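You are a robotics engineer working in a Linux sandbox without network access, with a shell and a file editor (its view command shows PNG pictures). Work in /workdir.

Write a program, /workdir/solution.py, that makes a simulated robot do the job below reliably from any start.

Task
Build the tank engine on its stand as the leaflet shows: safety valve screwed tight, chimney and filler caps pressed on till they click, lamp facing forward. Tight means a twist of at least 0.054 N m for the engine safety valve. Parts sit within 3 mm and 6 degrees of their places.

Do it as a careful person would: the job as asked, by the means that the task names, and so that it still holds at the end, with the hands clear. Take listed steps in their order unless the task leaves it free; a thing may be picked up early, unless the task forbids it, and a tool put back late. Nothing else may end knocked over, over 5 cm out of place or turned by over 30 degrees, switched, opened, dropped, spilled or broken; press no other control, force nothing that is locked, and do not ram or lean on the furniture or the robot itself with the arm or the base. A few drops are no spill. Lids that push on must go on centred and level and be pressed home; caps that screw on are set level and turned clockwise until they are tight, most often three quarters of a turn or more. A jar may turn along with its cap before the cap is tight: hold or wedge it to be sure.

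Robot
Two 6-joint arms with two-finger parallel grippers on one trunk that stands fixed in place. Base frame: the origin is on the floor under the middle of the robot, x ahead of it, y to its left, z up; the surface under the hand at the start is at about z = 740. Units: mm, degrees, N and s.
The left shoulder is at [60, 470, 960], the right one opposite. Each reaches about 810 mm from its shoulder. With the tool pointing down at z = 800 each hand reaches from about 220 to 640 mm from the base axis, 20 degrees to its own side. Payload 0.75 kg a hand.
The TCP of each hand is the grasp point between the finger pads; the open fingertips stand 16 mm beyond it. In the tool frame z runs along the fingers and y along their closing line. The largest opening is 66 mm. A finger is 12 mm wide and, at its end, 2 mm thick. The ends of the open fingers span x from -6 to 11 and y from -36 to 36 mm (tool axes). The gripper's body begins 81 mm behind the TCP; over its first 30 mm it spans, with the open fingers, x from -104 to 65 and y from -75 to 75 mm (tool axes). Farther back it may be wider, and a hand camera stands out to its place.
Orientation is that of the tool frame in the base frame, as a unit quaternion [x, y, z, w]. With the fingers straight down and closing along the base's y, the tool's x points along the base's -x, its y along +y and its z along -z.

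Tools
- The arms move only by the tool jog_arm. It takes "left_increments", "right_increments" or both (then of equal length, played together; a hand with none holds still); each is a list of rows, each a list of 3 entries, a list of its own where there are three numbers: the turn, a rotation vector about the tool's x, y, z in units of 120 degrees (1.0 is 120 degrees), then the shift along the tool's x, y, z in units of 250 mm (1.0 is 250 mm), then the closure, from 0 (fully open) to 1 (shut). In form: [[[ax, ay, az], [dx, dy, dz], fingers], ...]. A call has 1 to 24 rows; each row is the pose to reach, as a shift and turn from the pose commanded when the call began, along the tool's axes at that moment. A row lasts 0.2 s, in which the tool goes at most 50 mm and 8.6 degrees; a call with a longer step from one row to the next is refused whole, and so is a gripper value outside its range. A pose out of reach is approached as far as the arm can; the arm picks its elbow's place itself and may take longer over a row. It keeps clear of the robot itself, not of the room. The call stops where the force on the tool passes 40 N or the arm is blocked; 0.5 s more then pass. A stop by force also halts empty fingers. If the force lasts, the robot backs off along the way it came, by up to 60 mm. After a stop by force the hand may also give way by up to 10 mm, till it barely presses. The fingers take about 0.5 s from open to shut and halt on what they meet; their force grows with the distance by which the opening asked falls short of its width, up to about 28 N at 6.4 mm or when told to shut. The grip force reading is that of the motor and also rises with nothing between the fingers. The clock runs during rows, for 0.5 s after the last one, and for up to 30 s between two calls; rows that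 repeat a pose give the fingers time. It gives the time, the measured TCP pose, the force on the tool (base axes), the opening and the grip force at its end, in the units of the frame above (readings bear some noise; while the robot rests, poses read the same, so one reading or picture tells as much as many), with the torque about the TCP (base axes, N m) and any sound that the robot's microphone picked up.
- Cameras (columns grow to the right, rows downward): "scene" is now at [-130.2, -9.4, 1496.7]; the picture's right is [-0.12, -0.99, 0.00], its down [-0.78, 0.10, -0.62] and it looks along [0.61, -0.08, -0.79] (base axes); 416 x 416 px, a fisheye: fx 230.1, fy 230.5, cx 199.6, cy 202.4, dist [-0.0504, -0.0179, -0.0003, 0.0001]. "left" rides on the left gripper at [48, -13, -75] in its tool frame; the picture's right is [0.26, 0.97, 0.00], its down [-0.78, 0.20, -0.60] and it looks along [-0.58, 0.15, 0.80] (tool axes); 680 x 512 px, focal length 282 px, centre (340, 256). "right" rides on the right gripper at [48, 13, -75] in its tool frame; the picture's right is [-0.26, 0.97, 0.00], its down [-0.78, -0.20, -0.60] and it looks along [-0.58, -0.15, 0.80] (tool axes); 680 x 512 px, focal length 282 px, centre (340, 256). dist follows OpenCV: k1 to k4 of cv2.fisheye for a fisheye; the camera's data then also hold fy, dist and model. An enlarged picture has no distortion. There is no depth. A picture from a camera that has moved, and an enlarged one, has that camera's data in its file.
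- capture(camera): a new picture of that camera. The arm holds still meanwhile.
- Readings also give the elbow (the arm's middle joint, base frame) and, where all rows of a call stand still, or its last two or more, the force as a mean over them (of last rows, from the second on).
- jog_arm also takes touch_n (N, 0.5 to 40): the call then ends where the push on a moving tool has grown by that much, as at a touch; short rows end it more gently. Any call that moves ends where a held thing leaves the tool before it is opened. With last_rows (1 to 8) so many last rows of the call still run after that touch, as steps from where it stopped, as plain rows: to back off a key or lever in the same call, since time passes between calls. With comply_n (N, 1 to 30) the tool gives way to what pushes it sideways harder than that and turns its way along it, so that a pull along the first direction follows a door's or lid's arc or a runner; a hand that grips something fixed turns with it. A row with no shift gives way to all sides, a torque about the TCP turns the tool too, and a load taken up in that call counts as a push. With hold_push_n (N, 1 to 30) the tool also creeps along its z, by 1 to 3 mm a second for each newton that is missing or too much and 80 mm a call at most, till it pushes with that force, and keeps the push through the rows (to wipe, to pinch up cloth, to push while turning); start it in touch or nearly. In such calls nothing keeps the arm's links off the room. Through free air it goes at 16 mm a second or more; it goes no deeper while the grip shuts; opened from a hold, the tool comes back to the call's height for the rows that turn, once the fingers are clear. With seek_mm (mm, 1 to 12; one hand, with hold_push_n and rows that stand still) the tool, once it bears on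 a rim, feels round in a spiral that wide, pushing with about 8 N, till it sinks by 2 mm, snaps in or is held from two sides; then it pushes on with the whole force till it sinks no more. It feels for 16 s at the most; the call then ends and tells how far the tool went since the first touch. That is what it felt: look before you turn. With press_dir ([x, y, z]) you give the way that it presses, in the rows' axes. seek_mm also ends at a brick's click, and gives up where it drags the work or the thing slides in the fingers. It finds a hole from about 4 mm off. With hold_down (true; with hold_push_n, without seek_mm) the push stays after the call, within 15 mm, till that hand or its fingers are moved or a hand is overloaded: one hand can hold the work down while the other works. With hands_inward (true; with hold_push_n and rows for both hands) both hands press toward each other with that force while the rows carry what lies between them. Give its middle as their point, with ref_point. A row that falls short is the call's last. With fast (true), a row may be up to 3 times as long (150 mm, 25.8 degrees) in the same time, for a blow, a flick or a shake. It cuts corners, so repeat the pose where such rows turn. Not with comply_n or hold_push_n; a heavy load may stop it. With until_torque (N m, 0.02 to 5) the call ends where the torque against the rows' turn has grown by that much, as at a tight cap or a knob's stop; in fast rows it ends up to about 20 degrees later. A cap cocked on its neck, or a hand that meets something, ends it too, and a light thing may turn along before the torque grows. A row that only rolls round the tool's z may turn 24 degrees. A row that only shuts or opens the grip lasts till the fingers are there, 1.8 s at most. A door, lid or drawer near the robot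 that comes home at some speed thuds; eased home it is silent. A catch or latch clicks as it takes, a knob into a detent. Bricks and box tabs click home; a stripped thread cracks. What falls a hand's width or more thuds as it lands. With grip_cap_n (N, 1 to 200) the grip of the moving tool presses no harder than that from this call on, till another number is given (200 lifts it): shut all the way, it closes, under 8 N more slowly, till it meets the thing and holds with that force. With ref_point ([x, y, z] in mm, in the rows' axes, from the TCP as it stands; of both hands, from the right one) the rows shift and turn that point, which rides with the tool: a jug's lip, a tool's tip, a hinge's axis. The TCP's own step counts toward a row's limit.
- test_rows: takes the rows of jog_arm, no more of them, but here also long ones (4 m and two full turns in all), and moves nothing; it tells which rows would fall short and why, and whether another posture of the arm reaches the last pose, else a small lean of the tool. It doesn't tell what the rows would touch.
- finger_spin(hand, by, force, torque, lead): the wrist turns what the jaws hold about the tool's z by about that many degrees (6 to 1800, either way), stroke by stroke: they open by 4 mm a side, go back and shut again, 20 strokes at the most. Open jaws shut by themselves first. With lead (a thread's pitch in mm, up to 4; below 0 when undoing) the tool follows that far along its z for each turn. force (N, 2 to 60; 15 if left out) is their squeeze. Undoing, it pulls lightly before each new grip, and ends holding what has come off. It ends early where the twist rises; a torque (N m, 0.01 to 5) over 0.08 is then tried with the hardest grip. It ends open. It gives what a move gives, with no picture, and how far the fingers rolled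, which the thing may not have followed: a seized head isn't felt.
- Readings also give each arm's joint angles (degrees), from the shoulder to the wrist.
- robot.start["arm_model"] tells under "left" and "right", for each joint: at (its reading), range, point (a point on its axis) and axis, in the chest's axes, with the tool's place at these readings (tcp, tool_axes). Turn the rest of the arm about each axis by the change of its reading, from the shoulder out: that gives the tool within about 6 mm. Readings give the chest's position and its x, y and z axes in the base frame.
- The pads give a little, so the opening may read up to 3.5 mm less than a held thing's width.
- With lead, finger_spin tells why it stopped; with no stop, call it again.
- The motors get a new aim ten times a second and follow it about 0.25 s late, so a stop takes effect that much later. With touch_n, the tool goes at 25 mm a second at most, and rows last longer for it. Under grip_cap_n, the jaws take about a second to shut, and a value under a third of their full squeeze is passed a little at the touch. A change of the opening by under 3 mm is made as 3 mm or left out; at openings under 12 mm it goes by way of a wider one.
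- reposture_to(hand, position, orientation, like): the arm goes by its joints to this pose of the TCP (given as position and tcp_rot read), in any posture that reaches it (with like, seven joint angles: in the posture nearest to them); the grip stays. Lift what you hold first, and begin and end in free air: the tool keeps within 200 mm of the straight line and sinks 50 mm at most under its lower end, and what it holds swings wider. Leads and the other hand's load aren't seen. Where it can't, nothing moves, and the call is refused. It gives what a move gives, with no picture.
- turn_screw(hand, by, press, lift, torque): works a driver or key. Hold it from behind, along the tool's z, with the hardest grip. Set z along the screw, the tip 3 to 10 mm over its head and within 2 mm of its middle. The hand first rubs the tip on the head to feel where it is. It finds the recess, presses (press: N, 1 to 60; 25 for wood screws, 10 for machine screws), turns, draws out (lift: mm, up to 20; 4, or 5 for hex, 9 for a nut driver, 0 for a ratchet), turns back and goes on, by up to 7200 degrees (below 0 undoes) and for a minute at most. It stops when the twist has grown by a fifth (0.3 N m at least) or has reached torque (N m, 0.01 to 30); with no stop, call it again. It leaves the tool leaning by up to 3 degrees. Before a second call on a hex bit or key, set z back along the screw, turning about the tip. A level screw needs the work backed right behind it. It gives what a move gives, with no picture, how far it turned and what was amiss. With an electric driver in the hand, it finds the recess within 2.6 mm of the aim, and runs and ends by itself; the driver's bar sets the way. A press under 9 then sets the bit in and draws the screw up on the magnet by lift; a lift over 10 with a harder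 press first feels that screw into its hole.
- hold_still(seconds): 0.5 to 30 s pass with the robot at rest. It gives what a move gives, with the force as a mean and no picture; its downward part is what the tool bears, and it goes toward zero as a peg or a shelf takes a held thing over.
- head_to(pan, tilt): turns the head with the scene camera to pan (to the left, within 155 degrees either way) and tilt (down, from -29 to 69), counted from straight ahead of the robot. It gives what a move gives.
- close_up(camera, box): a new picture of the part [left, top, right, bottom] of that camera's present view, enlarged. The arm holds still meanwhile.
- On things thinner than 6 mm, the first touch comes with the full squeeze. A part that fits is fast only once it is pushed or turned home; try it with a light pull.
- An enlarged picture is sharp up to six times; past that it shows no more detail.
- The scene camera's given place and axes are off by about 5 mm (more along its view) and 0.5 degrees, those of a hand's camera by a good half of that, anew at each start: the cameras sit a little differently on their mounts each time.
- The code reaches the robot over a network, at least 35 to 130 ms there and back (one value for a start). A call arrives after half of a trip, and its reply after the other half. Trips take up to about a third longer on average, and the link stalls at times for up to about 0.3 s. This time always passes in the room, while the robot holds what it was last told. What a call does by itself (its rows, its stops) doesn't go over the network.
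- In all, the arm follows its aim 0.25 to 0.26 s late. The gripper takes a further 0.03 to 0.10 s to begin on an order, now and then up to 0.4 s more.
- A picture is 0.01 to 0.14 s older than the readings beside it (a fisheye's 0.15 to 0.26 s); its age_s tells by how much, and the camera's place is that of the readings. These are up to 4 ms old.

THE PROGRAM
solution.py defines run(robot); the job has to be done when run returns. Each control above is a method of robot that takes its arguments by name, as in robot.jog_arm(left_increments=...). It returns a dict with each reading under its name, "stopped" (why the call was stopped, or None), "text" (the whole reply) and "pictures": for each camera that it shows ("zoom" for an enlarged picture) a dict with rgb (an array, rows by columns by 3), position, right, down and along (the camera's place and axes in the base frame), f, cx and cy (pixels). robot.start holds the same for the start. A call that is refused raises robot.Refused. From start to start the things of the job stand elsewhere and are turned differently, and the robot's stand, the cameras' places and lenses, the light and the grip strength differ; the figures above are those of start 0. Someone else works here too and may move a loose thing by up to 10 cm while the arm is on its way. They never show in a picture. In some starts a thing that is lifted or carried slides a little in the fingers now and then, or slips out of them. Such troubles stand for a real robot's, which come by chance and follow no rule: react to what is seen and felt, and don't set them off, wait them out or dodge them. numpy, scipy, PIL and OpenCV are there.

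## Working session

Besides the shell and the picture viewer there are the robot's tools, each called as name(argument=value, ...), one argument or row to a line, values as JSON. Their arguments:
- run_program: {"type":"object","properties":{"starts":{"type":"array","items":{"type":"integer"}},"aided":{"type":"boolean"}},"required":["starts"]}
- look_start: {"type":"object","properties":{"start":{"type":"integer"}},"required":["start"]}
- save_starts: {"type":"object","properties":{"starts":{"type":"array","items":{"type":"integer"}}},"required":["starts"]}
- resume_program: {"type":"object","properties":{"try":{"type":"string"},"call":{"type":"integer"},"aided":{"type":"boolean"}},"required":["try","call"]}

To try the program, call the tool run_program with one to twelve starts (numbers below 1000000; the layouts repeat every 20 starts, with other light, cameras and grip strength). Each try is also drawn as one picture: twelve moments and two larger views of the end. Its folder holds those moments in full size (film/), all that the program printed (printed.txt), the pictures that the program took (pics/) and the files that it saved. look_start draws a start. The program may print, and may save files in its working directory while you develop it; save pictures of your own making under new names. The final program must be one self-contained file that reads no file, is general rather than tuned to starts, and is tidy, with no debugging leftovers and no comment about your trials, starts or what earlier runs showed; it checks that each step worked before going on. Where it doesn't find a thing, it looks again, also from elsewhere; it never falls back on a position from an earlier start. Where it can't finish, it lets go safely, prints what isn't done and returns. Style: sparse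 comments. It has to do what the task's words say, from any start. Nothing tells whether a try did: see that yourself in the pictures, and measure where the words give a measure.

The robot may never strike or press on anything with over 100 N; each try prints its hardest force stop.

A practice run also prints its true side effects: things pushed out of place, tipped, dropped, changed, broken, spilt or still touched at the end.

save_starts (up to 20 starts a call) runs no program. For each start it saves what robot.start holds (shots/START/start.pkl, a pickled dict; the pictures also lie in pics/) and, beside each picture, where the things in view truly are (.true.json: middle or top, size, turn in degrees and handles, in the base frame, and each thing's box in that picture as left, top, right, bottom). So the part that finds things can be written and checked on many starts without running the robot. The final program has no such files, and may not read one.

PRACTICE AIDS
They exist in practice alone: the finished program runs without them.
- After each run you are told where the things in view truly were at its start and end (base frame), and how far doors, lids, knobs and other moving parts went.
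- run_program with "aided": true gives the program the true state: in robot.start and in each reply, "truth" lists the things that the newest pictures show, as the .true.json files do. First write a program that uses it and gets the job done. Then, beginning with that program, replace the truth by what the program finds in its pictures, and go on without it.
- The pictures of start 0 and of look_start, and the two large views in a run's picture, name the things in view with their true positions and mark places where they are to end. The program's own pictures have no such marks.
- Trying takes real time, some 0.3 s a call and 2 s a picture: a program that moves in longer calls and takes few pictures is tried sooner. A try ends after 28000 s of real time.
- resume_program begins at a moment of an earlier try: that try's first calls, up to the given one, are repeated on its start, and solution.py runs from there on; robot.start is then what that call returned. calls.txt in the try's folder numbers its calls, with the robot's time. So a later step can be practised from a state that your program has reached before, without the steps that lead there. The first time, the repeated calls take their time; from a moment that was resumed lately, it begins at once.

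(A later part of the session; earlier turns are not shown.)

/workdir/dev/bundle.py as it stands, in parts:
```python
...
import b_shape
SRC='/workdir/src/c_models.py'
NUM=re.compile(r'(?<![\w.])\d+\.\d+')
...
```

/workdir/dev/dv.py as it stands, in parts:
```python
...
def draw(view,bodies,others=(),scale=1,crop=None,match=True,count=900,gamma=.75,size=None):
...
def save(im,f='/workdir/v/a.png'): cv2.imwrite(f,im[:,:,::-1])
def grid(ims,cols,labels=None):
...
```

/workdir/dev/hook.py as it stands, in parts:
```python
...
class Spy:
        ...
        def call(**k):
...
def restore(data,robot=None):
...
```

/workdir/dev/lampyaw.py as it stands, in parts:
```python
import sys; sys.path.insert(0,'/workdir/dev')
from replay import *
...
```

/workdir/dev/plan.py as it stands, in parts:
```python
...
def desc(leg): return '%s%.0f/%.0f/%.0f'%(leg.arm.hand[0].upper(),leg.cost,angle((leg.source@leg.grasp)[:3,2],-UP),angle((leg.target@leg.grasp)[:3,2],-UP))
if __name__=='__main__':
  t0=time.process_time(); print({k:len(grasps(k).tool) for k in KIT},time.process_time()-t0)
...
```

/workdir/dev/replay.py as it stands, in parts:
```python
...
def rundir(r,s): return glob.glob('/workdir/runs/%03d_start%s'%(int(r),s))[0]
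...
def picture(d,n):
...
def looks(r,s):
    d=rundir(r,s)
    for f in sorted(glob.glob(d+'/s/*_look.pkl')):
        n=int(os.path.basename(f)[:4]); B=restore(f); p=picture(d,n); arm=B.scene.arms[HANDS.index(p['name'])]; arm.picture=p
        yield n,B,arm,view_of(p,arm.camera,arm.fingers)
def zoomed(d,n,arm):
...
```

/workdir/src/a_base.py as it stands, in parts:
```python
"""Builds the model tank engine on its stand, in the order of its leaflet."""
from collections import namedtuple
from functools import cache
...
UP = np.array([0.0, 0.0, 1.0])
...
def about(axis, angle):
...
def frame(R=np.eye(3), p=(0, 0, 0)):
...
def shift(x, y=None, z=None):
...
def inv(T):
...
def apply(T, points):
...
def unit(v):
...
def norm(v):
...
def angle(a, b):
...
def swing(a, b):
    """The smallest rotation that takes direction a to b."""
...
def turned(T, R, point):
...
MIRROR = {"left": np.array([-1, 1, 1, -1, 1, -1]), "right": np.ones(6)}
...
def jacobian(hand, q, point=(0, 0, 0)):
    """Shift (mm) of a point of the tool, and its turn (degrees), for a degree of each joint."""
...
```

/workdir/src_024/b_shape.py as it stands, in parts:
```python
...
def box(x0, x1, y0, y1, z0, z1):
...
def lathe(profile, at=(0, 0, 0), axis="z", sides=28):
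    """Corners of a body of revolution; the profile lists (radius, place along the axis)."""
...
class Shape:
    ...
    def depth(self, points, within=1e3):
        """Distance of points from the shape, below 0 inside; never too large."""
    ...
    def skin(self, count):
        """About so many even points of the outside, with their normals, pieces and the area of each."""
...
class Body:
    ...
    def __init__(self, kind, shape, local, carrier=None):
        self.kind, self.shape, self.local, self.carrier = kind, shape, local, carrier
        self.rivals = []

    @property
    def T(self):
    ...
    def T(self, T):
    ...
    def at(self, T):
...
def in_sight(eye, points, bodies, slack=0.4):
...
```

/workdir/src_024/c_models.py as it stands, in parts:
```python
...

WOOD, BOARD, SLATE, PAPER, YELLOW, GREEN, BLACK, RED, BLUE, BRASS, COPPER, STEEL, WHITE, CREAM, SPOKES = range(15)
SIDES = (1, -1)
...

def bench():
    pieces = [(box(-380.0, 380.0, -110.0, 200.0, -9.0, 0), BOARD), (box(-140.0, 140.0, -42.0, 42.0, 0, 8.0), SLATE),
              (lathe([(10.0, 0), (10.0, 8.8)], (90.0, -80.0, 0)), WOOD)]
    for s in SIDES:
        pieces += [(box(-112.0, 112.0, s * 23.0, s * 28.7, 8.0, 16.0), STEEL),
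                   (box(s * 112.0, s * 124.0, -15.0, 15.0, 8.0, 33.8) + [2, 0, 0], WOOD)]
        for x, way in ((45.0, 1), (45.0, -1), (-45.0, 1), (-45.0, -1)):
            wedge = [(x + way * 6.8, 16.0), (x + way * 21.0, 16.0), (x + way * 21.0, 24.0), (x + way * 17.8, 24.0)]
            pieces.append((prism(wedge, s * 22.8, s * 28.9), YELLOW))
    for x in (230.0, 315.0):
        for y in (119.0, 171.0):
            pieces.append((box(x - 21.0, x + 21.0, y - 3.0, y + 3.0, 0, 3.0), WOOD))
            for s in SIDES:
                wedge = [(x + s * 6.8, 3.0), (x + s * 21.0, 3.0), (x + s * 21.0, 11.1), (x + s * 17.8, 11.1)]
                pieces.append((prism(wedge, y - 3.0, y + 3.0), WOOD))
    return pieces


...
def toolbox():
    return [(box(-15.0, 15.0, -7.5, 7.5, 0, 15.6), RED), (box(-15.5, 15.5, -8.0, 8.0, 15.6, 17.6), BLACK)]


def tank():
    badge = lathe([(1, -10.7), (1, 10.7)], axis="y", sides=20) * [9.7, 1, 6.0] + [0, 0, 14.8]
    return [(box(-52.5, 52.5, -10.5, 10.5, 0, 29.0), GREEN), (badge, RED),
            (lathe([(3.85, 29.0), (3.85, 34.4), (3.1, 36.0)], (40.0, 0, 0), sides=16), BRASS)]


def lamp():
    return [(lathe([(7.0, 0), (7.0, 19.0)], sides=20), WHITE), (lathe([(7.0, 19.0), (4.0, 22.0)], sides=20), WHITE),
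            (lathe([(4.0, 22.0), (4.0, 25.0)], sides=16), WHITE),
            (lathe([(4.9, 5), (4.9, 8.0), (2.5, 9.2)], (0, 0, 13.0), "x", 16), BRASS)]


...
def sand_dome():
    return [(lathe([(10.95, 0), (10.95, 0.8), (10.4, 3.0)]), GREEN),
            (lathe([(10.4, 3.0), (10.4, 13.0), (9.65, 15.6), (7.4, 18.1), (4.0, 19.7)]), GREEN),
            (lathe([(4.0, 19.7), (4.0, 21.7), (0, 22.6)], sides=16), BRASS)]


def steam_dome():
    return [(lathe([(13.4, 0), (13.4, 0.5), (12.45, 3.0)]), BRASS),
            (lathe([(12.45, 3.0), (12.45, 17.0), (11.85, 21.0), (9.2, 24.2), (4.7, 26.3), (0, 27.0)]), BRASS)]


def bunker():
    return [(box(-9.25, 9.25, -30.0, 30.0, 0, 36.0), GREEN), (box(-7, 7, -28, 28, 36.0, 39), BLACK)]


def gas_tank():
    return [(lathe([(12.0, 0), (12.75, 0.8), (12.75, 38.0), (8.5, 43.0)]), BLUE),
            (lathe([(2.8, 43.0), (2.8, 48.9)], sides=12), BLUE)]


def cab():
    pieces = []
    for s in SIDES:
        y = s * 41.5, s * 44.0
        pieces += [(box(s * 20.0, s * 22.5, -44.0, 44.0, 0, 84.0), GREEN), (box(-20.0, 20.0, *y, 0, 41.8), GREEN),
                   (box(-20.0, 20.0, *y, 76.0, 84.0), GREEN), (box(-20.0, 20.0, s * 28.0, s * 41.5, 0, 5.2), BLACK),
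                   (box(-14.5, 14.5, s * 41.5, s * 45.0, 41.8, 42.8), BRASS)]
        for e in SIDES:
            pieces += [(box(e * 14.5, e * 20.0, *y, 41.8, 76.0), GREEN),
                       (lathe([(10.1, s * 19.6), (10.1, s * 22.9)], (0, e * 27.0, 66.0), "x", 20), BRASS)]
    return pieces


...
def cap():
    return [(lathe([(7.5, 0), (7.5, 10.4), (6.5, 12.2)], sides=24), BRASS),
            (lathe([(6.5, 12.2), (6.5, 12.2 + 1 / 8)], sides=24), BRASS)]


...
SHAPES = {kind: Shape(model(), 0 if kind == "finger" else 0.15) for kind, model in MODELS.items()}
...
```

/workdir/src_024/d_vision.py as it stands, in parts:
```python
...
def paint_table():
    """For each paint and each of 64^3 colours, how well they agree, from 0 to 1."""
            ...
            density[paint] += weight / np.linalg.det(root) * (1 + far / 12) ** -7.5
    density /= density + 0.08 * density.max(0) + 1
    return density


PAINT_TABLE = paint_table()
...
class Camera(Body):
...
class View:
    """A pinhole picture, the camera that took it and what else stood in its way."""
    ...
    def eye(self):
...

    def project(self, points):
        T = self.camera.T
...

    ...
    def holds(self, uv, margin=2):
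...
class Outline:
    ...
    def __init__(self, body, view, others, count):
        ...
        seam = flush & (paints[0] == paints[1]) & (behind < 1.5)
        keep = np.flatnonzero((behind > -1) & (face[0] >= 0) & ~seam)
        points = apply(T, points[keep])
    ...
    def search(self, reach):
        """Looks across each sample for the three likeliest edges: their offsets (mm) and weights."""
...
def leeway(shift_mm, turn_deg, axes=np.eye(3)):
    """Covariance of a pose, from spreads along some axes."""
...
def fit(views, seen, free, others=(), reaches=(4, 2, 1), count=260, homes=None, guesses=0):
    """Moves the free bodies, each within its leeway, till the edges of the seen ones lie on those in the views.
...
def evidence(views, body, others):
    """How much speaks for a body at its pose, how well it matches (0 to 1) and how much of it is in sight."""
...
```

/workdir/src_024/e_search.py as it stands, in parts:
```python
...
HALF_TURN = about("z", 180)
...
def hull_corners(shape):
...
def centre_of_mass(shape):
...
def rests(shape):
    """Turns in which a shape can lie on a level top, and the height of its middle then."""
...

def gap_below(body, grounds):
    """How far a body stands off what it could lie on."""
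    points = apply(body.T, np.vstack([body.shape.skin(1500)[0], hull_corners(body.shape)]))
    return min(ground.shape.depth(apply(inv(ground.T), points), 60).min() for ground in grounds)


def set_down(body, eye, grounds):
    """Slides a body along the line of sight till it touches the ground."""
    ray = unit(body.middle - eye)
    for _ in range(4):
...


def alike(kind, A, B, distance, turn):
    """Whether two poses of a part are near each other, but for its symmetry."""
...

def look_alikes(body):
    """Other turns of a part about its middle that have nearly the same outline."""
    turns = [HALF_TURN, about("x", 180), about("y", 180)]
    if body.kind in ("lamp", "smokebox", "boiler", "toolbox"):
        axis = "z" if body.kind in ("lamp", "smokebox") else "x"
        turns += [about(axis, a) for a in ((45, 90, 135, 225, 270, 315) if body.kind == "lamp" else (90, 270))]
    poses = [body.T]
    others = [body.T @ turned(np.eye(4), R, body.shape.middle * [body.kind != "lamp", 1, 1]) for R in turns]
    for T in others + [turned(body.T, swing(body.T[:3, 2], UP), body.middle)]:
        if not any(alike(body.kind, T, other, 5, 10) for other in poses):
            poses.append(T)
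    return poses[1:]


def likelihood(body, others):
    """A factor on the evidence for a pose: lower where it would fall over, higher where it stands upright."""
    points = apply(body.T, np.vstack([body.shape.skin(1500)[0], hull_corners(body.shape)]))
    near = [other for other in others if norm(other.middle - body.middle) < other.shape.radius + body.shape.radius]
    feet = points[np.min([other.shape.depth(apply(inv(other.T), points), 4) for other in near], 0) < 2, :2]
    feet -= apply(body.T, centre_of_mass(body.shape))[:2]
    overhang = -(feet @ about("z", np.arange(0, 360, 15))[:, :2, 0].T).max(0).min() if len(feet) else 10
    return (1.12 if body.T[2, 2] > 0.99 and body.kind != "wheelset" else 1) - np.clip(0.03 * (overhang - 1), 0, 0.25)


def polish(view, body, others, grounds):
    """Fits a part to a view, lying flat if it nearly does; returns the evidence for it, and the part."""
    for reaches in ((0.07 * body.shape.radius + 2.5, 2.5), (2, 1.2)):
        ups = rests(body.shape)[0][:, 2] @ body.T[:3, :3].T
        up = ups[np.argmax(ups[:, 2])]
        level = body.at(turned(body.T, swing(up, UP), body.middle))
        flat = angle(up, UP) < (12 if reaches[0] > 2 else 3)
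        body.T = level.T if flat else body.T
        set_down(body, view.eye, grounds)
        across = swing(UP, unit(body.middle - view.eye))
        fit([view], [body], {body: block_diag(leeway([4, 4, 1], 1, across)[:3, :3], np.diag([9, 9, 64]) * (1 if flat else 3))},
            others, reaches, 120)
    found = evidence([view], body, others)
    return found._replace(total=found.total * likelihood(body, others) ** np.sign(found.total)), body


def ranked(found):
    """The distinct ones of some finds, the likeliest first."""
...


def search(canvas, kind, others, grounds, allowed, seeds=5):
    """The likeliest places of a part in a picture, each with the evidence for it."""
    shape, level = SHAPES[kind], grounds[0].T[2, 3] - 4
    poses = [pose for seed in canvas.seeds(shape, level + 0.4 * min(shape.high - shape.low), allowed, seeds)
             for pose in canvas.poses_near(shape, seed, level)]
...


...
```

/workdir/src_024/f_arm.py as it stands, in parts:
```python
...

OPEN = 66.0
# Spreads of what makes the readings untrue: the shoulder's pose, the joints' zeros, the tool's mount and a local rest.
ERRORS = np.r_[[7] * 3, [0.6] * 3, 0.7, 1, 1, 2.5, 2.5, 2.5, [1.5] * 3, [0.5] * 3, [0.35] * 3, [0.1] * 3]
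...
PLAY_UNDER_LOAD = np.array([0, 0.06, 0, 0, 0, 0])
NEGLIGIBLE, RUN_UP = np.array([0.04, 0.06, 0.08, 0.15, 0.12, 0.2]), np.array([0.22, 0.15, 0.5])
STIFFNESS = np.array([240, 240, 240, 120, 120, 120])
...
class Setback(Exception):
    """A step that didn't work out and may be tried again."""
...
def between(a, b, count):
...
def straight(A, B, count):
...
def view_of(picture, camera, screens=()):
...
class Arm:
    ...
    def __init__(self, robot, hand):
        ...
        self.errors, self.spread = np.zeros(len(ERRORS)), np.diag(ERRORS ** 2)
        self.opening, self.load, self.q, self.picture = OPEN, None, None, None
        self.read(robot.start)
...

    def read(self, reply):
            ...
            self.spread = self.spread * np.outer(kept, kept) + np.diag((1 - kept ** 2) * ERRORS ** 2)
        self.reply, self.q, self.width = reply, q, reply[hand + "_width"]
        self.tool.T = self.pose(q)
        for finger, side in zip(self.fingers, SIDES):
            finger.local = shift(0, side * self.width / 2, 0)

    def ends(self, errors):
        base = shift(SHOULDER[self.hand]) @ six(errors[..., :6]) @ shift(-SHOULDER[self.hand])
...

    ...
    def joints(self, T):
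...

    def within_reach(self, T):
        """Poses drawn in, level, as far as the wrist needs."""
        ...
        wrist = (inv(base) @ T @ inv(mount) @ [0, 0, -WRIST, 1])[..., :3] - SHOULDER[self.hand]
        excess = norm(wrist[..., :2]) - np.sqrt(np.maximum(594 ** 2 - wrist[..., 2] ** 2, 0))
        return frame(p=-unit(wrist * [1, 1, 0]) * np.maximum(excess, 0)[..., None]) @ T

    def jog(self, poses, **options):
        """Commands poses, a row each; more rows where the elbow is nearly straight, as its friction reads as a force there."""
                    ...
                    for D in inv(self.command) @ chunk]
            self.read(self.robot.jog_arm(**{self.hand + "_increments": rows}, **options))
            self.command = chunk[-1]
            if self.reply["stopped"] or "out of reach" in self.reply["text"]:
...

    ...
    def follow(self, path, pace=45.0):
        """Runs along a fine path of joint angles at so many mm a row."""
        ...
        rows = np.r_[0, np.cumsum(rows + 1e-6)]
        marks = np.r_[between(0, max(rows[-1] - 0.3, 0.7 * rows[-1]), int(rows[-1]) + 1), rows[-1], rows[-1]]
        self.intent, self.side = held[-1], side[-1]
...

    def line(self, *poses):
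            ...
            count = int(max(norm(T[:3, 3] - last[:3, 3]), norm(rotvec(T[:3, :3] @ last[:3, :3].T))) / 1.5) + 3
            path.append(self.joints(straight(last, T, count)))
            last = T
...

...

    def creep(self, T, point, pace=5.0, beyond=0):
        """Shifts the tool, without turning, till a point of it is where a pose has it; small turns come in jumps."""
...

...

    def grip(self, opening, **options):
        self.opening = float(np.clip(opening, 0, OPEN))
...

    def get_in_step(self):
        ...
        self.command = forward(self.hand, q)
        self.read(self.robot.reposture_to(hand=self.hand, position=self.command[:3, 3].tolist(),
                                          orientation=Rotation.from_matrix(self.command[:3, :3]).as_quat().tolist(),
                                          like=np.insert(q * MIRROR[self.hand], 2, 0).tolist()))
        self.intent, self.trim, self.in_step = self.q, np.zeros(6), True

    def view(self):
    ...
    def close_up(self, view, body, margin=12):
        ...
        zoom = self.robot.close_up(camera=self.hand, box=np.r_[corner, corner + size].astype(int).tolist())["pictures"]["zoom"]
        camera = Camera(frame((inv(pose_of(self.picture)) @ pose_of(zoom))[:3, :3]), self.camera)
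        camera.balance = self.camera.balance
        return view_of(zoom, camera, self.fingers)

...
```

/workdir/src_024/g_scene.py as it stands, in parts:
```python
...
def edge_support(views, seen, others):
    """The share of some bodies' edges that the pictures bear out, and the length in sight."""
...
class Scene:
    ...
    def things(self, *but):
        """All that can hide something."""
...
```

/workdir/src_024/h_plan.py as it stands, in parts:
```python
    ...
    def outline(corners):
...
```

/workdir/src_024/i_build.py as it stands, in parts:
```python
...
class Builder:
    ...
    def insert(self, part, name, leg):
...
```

View /workdir/v/a.png

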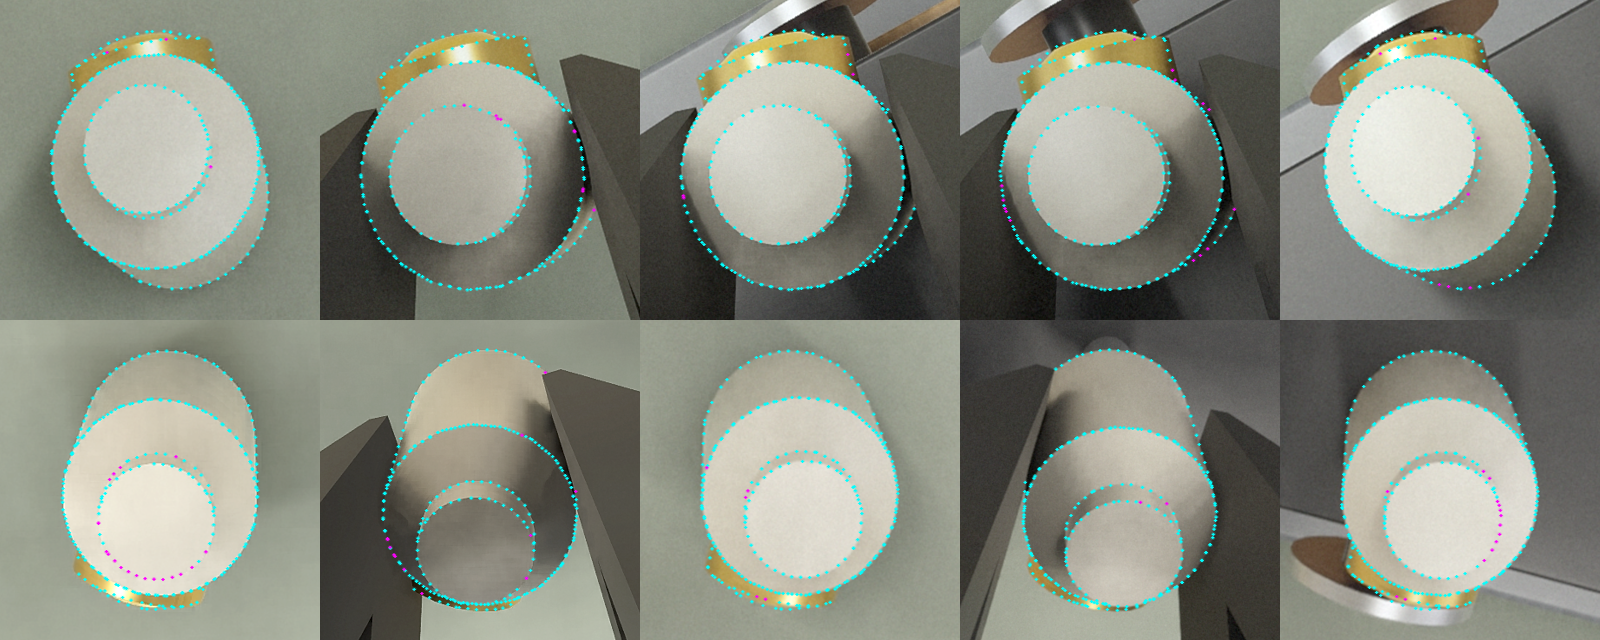

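```bash
cd /workdir; cat > dev/mstat.py <<'E'
import sys; sys.path.insert(0,'/workdir/dev')
from replay import *
def case(r,s,n,kind,near=None):
    d=rundir(r,s); f=[f for f in sorted(glob.glob(d+'/s/*_look.pkl')) if int(os.path.basename(f)[:4])<=n][-1]; m=int(os.path.basename(f)[:4])
    B=restore(f); p=picture(d,m); arm=B.scene.arms[HANDS.index(p['name'])]; arm.picture=p
    v=view_of(p,arm.camera,arm.fingers); z=v if m==n else zoomed(d,n,arm); S=B.scene
    part=min((b for b in S.loose+S.built if b.kind==kind),key=lambda b:norm(b.middle-arm.tool.T[:3,3]))
    return B,S,arm,v,z,part
if __name__=='__main__':
  ims=[];lab=[]
  for a in sys.argv[1:]:
    r,s,n,kind=a.split(':'); B,S,arm,v,z,part=case(r,s,int(n),kind); oth=S.things(part)
    fit([z],[part],{part:leeway(2,2)},oth,(4,2,1)); e=evidence([z],part,oth); es=edge_support([z],[part],oth)[0]
    ims.append(draw(z,[part],oth,crop=part,size=400,count=500)); lab.append('%s m%.2f e%.2f t%.0f'%(n,e.match,es,e.total))
  save(grid(ims,4,lab))
E
python3 - <<'E'
import re
s=open('/workdir/src/c_models.py').read()
s=s.replace("CREAM, SPOKES = range(15)","CREAM, SPOKES, COAL, DIM = range(17)")
s=s.replace('''def bench():''','''def holes(radius, *places):
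    return [(lathe([(radius, -0.1), (radius, 0)], (x, y, 0), sides=16), DIM) for x, y in places]


def bench():''')
s=s.replace("15.6, 17.6), BLACK)]","15.6, 17.6), BLACK)] + holes(3.2, (8, 0), (-8, 0))")
s=s.replace("(40.0, 0, 0), sides=16), BRASS)]","(40.0, 0, 0), sides=16), BRASS)] + holes(3.2, (32.5, 0), (-32.5, 0))")
s=s.replace('''(lathe([(4.9, 5), (4.9, 8.0), (2.5, 9.2)], (0, 0, 13.0), "x", 16), BRASS)]''','''(lathe([(5.0, 4.8), (5.0, 8.0)], (0, 0, 13.0), "x", 20), BRASS),
            (lathe([(3.7, 8.0), (2.2, 8.8), (0, 9.2)], (0, 0, 13.0), "x", 12), BRASS)] + holes(3.2, (0, 0))''')
s=s.replace("(box(-7, 7, -28, 28, 36.0, 39), BLACK)]","(box(-8, 8, -29, 29, 36.0, 39.5), COAL)] + holes(3.2, (0, 18), (0, -18))")
s=s.replace("(0, 22.6)], sides=16), BRASS)]","(0, 22.6)], sides=16), BRASS)] + holes(4.7, (0, 0))")
s=s.replace("(0, 27.0)]), BRASS)]","(0, 27.0)]), BRASS)] + holes(7.2, (0, 0))")
s=s.replace("(2.8, 48.9)], sides=12), BLUE)]","(2.8, 48.9)], sides=12), BLUE)] + holes(3.2, (0, 0))")
s=s.replace("12.2 + 1 / 8)], sides=24), BRASS)]","12.2 + 1 / 8)], sides=24), BRASS)] + holes(4.6, (0, 0))")
open('/workdir/src/c_models.py','w').write(s)
s=open('/workdir/src/d_vision.py').read()
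s=s.replace('''    density /= density + 0.08 * density.max(0) + 1
    return density
''','''    density /= density + 0.08 * density.max(0) + 1
    coal, dim = density[[BLACK, GREEN]].max(0), np.interp(tones[:, 0], [4.4, 5], [0.8, 0.25])
    return np.vstack([density, coal, dim], dtype=np.float32)
''')
s=s.replace("(face[0] >= 0) & ~seam)","(face[0] >= 0) & ~seam & (paints != COAL).all(0))")
open('/workdir/src/d_vision.py','w').write(s)
E
python3 dev/mstat.py 24:8:576:bunker 24:8:589:bunker 24:8:622:bunker 24:8:660:cab 24:8:670:cab 24:8:688:cab 24:8:692:cab 24:8:243:lamp; grep -h -E " (exam|load) |SEATED" runs/024_start{8,11,19}/trace.txt | sed -E 's/^[0-9]+ [0-9]+s +//; s/(True|False) //; s/ sh.*//; s/ \[.*//' | awk '{m=$NF; $NF=""; $(NF-1)=""; k=$0; sub(/^(exam|load|SEATED|NOT SEATED) /,"",k); sub(/^(front|rear|left|right) /,"",k); a[k]=a[k]" "m} END{for(k in a) print k, a[k]}' | sed 's/ 0\./ /g'
```

```text
valve    01 15 11 21 15 85 63 68 74 66 52 49
filler cap    01
roof    88 84 78 77 83
bunker    55 62 60 61 62 59 64
cap    74 61 76 79 69 70 76 78 68 70
gas tank    76 76 49 70 71
smokebox    76 75 80 80 69 78 78 81 75 77 75 76 78
chassis    84 79 82 81 83 78 81 85 86 81 79 82 81 82 79
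steam dome    81 47 75 79 72 70 74 81 80 66 69 70 87 87 80 73 75 72 73 75 73 73 74
toolbox    87 78 85 85 90 87 81 82 86 77 83 78 85 87 83 79 86 77 81 80 83
wheelset    79 74 72 74 81 81 79 75 74 75 81 81 70 72 71 81 82 73 74 74 82 76 65 68 68 76 77 75 71 71 79
chimney    78 71 66 65 76
safety valve    58
boiler    84 79 79 82 81 82 83 87 81 77 82 80 84
cab    66 60 60 52 64
sand dome    90 79 82 78 87 90 88 78 80 81 83
lamp    82 76 79 79 84 81 75 82 82 78 86 86 88
tank    85 77 77 77 84 87 80 82 77 80 84 78 78 78 84 87 78 76 81 81 70 71 73 73 74 75 88 84 81 80 82 85 79 82 81 79
```

View /workdir/v/a.png

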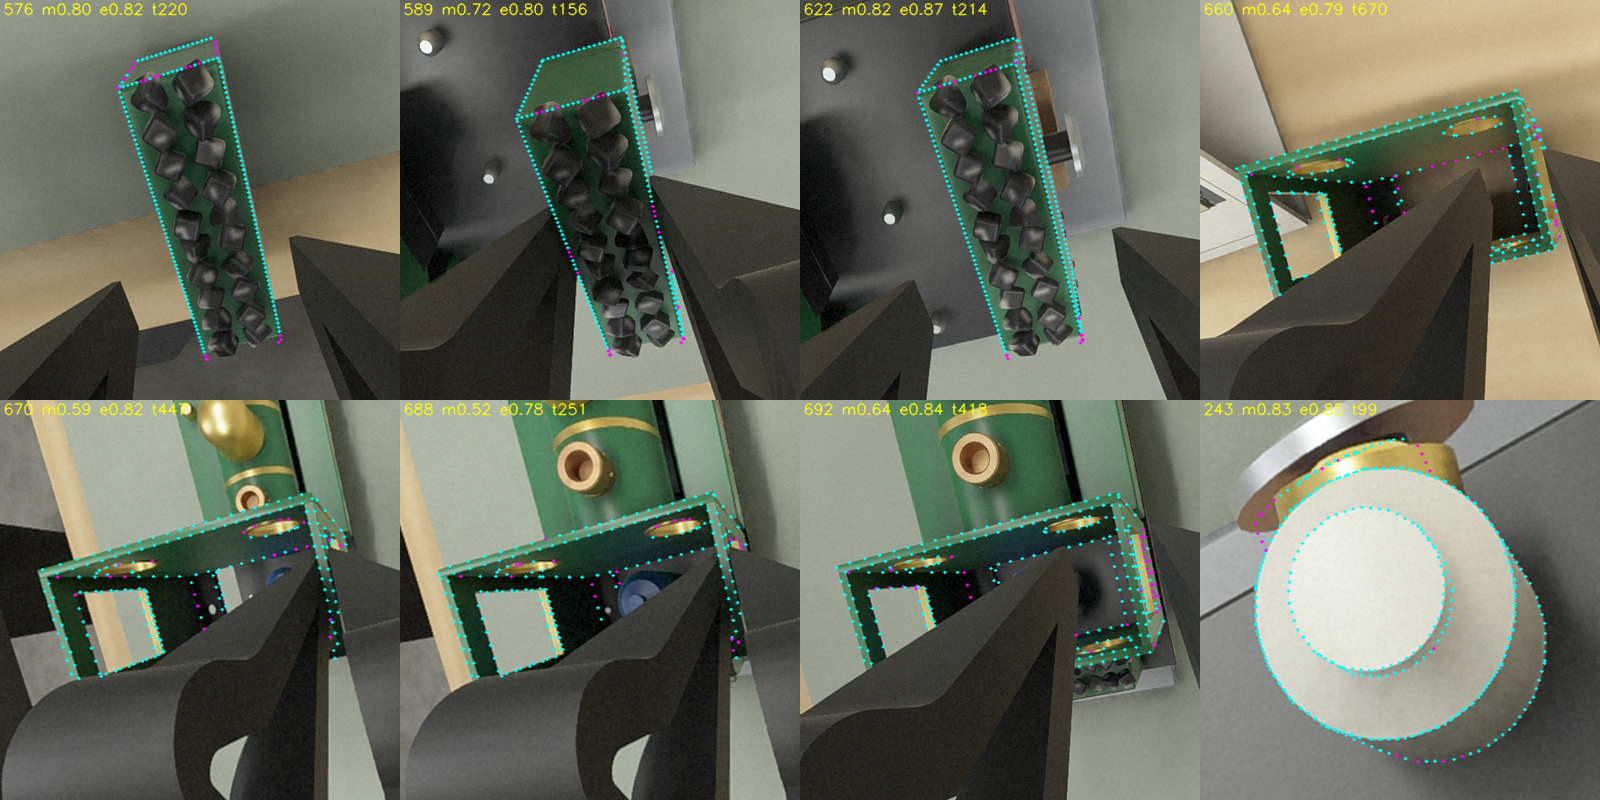

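```bash
cd /workdir; grep -h "heard" runs/024_start8/trace.txt | head -3 | cut -c1-300; python3 - <<'E'
def sub(f,a,b,n=1):
    s=open(f).read(); assert s.count(a)>=1,(f,a); open(f,'w').write(s.replace(a,b))
def cut(f,a,b,new):
    s=open(f).read(); i=s.index(a); j=s.index(b,i) if b else len(s); open(f,'w').write(s[:i]+new+s[j:])
f='src/c_models.py'
sub(f,'''(box(-14.5, 14.5, s * 41.5, s * 45.0, 41.8, 42.8), BRASS)]''','''(box(-14.5, 14.5, s * 41.5, s * 45.0, 41.8, 42.8), BRASS),
                   (box(s * 19.9, s * 20.0, -41.5, 41.5, 0, 80), DIM), (box(-20.0, 20.0, s * 41.4, s * 41.5, 0, 41.8), DIM)]''')
f='src/b_shape.py'
sub(f,"        self.rivals = []\n","        self.rivals, self.sights = [], []\n")
f='src/d_vision.py'
sub(f,'''    def project(self, points):''','''    def frozen(self):
        """The same view, no longer moving with the hand."""
        camera = Camera(self.camera.T)
        camera.balance = self.camera.balance
        return View(self.levels[0], self.f, self.centre, camera, [body.at(body.T) for body in self.screens])

    def shows(self, body, others):
        """The share of a body that is in the picture and not hidden."""
        points = apply(body.T, body.shape.skin(60)[0])
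        return np.mean(self.holds(self.project(points), 8) & in_sight(self.eye, points, [*others, *self.screens], 3))

    def project(self, points):''')
f='src/e_search.py'
cut(f,'def gap_below','def set_down','''def gap_below(body, grounds):
    """How far a body stands off what it could lie on; an upright valve's stub may be in a hole."""
    points = np.vstack([body.shape.skin(1500)[0], hull_corners(body.shape)])
    if body.kind == "valve" and body.T[2, 2] > 0.9:
        points = points[points[:, 2] > -0.2]
    return min(ground.shape.depth(apply(inv(ground.T) @ body.T, points), 60).min() for ground in grounds)


''')
cut(f,'def look_alikes','def ranked','''def look_alikes(body):
    """Other turns of a part about its middle that have nearly the same outline."""
    turns = [about("x", 180)] if body.kind == "lamp" else [HALF_TURN, about("x", 180), about("y", 180)]
    if body.kind in ("smokebox", "boiler", "toolbox"):
        turns += [about("z" if body.kind == "smokebox" else "x", a) for a in (90, 270)]
    poses = [body.T]
    others = [body.T @ turned(np.eye(4), R, body.shape.middle) for R in turns]
    for T in others + [turned(body.T, swing(body.T[:3, 2], UP), body.middle)]:
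        if not any(alike(body.kind, T, other, 5, 10) for other in poses):
            poses.append(T)
    return poses[1:]


def likelihood(body, others):
    """A share to add to the evidence for a pose: less where it would fall over or is upside down, more where it is upright."""
    points = apply(body.T, np.vstack([body.shape.skin(1500)[0], hull_corners(body.shape)]))
    near = [other for other in others if norm(other.middle - body.middle) < other.shape.radius + body.shape.radius]
    feet = points[np.min([other.shape.depth(apply(inv(other.T), points), 4) for other in near], 0) < 2, :2]
    feet -= apply(body.T, centre_of_mass(body.shape))[:2]
    overhang = -(feet @ about("z", np.arange(0, 360, 15))[:, :2, 0].T).max(0).min() if len(feet) else 10
    upright = np.trunc(body.T[2, 2] / 0.99) * (body.kind != "wheelset")
    return 0.1 * upright - np.clip(0.03 * (overhang - 1), 0, 0.25)


def spin(views, body, others, span, step):
    """Turns a part about its own axis to where it matches best; returns by how much that stands out."""
    angles = np.arange(-span, span + 1, step)
    poses = body.T @ frame(about("z", angles))
    totals = np.array([evidence(views, body.at(T), others).total for T in poses])
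    totals -= np.minimum(np.abs(angles) / 15, 2) + 20 * (poses[:, 2, 0] < -0.6) * (body.carrier is None)
    near = np.abs(angles - angles[totals.argmax()]) < min(1.5 * step, 8)
    body.T = body.T @ frame(about("z", np.average(angles[near], weights=np.exp((totals[near] - totals.max()) / 2))))
    return totals.max() - np.median(totals)


def polish(view, body, others, grounds):
    """Fits a part to a view, lying flat on any grounds if it nearly does; returns the evidence for it, and the part."""
    for reaches in ((0.07 * body.shape.radius + 2.5, 2.5), (2, 1.2)):
        ups = rests(body.shape)[0][:, 2] @ body.T[:3, :3].T
        up = ups[np.argmax(ups[:, 2])]
        flat = bool(grounds) and angle(up, UP) < (12 if reaches[0] > 2 else 3)
        if flat:
            body.T = turned(body.T, swing(up, UP), body.middle)
        if grounds:
            set_down(body, view.eye, grounds)
        across = swing(UP, unit(body.middle - view.eye))
        fit([view], [body], {body: block_diag(leeway([4, 4, 1], 1, across)[:3, :3], np.diag([9, 9, 64]) * (1 if flat else 3))},
            others, reaches, 120)
        if body.kind == "lamp":
            spin([view], body, others, *((180, 30) if reaches[0] > 2 else (16, 4)))
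    found = evidence([view], body, others)
    return found._replace(total=found.total + min(abs(found.total), 150) * likelihood(body, others)), body


''')
sub(f,'''def search(canvas, kind, others, grounds, allowed, seeds=5):
    """The likeliest places of a part in a picture, each with the evidence for it."""
    shape, level = SHAPES[kind], grounds[0].T[2, 3] - 4
''','''def search(canvas, kind, others, grounds, level, allowed, seeds=5):
    """The likeliest poses in a picture of a part that lies near a level, each with the evidence for it."""
    shape = SHAPES[kind]
''')
f='src/f_arm.py'
sub(f,"np.array([0.22, 0.15, 0.5])","np.array([0.35, 0.5, 0.5, 0.4, 0.4, 0.5])")
sub(f,"self.opening, self.load, self.q, self.picture = OPEN, None, None, None","self.opening, self.load, self.q, self.picture, self.clicked = OPEN, None, None, None, False")
sub(f,'''        self.reply, self.q, self.width = reply, q, reply[hand + "_width"]
''','''        self.reply, self.q, self.width = reply, q, reply[hand + "_width"]
        self.clicked |= bool(re.search("heard.*(snap|click)", reply.get("text", "")))
''')
sub('src/a_base.py',"from collections import","import re\nfrom collections import")
sub(f,"def within_reach(self, T):","def within_reach(self, T, reach=603):")
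sub(f,"594 ** 2","reach ** 2")
sub(f,'''            self.read(self.robot.jog_arm(**{self.hand + "_increments": rows}, **options))
''','''            self.call("jog_arm", **{self.hand + "_increments": rows}, **options)
''')
sub(f,'''    def ends(self, errors):''','''    def call(self, control, **arguments):
        try:
            self.read(getattr(self.robot, control)(**arguments))
        except self.robot.Refused as refusal:
            raise Setback(f"the {self.hand} arm refused: {refusal}") from None

    def ends(self, errors):''')
sub(f,"max(rows[-1] - 0.3, 0.7 * rows[-1])","max(rows[-1] - max(0.3, min(4.5 / pace, 0.7)), 0.5 * rows[-1])")
sub(f,"path.append(self.joints(straight(last, T, count)))","path.append(self.joints(self.within_reach(straight(last, T, count))))")
cut(f,'    def creep(','    def grip(','''    def slide(self, step, pace=4.0):
        """Shifts the command without turning it; small turns come in jumps."""
        count = int(np.clip(round(norm(step) / pace), 1, 20))
        self.jog(frame(p=np.vstack([between(np.zeros(3), step, count), step])) @ self.command)
        self.intent = self.q

    def short_of(self, T, point):
        return apply(T, point) - apply(self.tool.T, point)

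    def creep(self, T, point, way):
        """Goes on along a way till a point of the tool is where a pose has it; returns what is left of the way.

        It steers only a little, as a joint that had to turn back would stick."""
        step = self.short_of(T, point)
        along, aside = max(step @ way, 0), step - (step @ way) * way
        self.slide(along * way + unit(aside) * min(norm(aside), 0.12 * along))
        return self.short_of(T, point) @ way

    def settle(self, T, way, points, tolerance):
        """Comes to a pose with each joint turning as it will further along a way; then again, trimmed by what it missed,
        till points of the tool lie within a tolerance across that way."""
        q = self.joints(T)
        onward = q - self.joints(self.within_reach(shift(-RUN * way) @ T))
        start = q - np.where(np.abs(onward) > 0.08, np.sign(onward), self.side) * np.maximum(np.abs(onward), RUN_UP)
        for attempt in range(4):
            self.follow(between(self.intent, start, 12), pace=15)
            self.follow(between(start, q, 12), pace=7)
            miss = self.short_of(T, points)
            if miss.mean(0) @ way > 7:
                self.follow(between(q, start, 12), pace=15)
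                raise Setback("something is in the hand's way")
            if attempt == 3 or norm(np.cross(miss, way)).max() < tolerance * (1 + attempt / 3):
                return
            self.trim += (0.6 if attempt else 0.85) * (q - self.q)

    def press(self, way, point):
        """Leans on what a point of the tool touches, harder and harder till it clicks; then eases off without rising."""
        J = np.degrees(jacobian(self.hand, self.q, point)[:3])
        give, before, force = J / STIFFNESS @ J.T @ way / 1000, self.tool.T, 0
        while not self.clicked and force < 45 and norm(self.reply[self.hand + "_force"]) < 35:
            step = 7 if force == 0 else 3
            self.slide(step * give)
            force += step
        if force:
            self.slide((2 - force) * give - UP * max(self.short_of(before, point)[2], 0))

''')
sub(f,"OPEN = 66.0\n","OPEN, RUN = 66.0, 14\n")
sub(f,'''        self.read(self.robot.reposture_to(hand=self.hand, position=self.command[:3, 3].tolist(),
                                          orientation=Rotation.from_matrix(self.command[:3, :3]).as_quat().tolist(),
                                          like=np.insert(q * MIRROR[self.hand], 2, 0).tolist()))
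''','''        self.call("reposture_to", hand=self.hand, position=self.command[:3, 3].tolist(),
                  orientation=Rotation.from_matrix(self.command[:3, :3]).as_quat().tolist(),
                  like=np.insert(q * MIRROR[self.hand], 2, 0).tolist())
''')
sub(f,'''[:3, :3]), self.camera)
        camera.balance = self.camera.balance
        return view_of(zoom, camera, self.fingers)''','''[:3, :3]), view.camera)
        camera.balance = view.camera.balance
        return view_of(zoom, camera, view.screens)''')
f='src/c_models.py'
E
grep -n "self.side\b" src/f_arm.py | head; python3 - <<'E'
import pickle
r=pickle.load(open('/workdir/shots/0/start.pkl','rb')); print([k for k in r.keys()]); print({h:[(j['range']) for j in r['arm_model'][h]['joints']] if 'joints' in r['arm_model'][h] else r['arm_model'][h] for h in ('right',)})
E
```

```text
798 1009s    ! jog_arm ['heard: snap']
931 1064s    ! jog_arm ['heard: snap']
65:        self.command, self.intent, self.side, self.trim = forward(hand, self.q), self.q, np.ones(6), np.zeros(6)
150:        held, side = [self.intent], [self.side]
164:        self.intent, self.side = held[-1], side[-1]
202:        start = q - np.where(np.abs(onward) > 0.08, np.sign(onward), self.side) * np.maximum(np.abs(onward), RUN_UP)
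['stopped', 'text', 'time_s', 'left_position', 'left_tcp_rot', 'left_force', 'left_ft_torque', 'left_width', 'left_grip_force', 'left_joint angles', 'left_elbow', 'right_position', 'right_tcp_rot', 'right_force', 'right_ft_torque', 'right_width', 'right_grip_force', 'right_joint angles', 'right_elbow', 'chest position', 'chest axes', 'head pan, tilt', 'pictures', 'arm_model']
{'right': {'at': [19.56, 15.19, 0.0, 83.75, -0.04, 81.66, 19.41], 'range': [[-175.0, 175.0], [-104.0, 70.0], [0.0, 0.0], [2.0, 178.0], [-175.0, 175.0], [-105.0, 126.0], [-175.0, 175.0]], 'point': [[60.0, -470.0, -48.1], [60.0, -470.0, 0.0], [60.0, -470.0, 0.0], [188.2, -424.5, 273.9], [374.4, -358.3, 242.9], [467.5, -325.2, 227.3], [466.5, -325.7, 122.6]], 'axis': [[0.0, 0.0, 1.0], [-0.3348, 0.9423, 0.0], [0.0, 0.0, 0.0], [-0.3348, 0.9423, 0.0], [0.9309, 0.3307, -0.1553], [-0.3349, 0.9423, -0.0007], [-0.0095, -0.0042, -0.9999]], 'slides': [False, False, False, False, False, False, False], 'tcp': [465.6, -326.1, 27.6], 'tool_axes': [[-1.0, -0.0018, 0.0087], [-0.0019, 1.0, -0.0041], [-0.0087, -0.0042, -1.0]]}}
```

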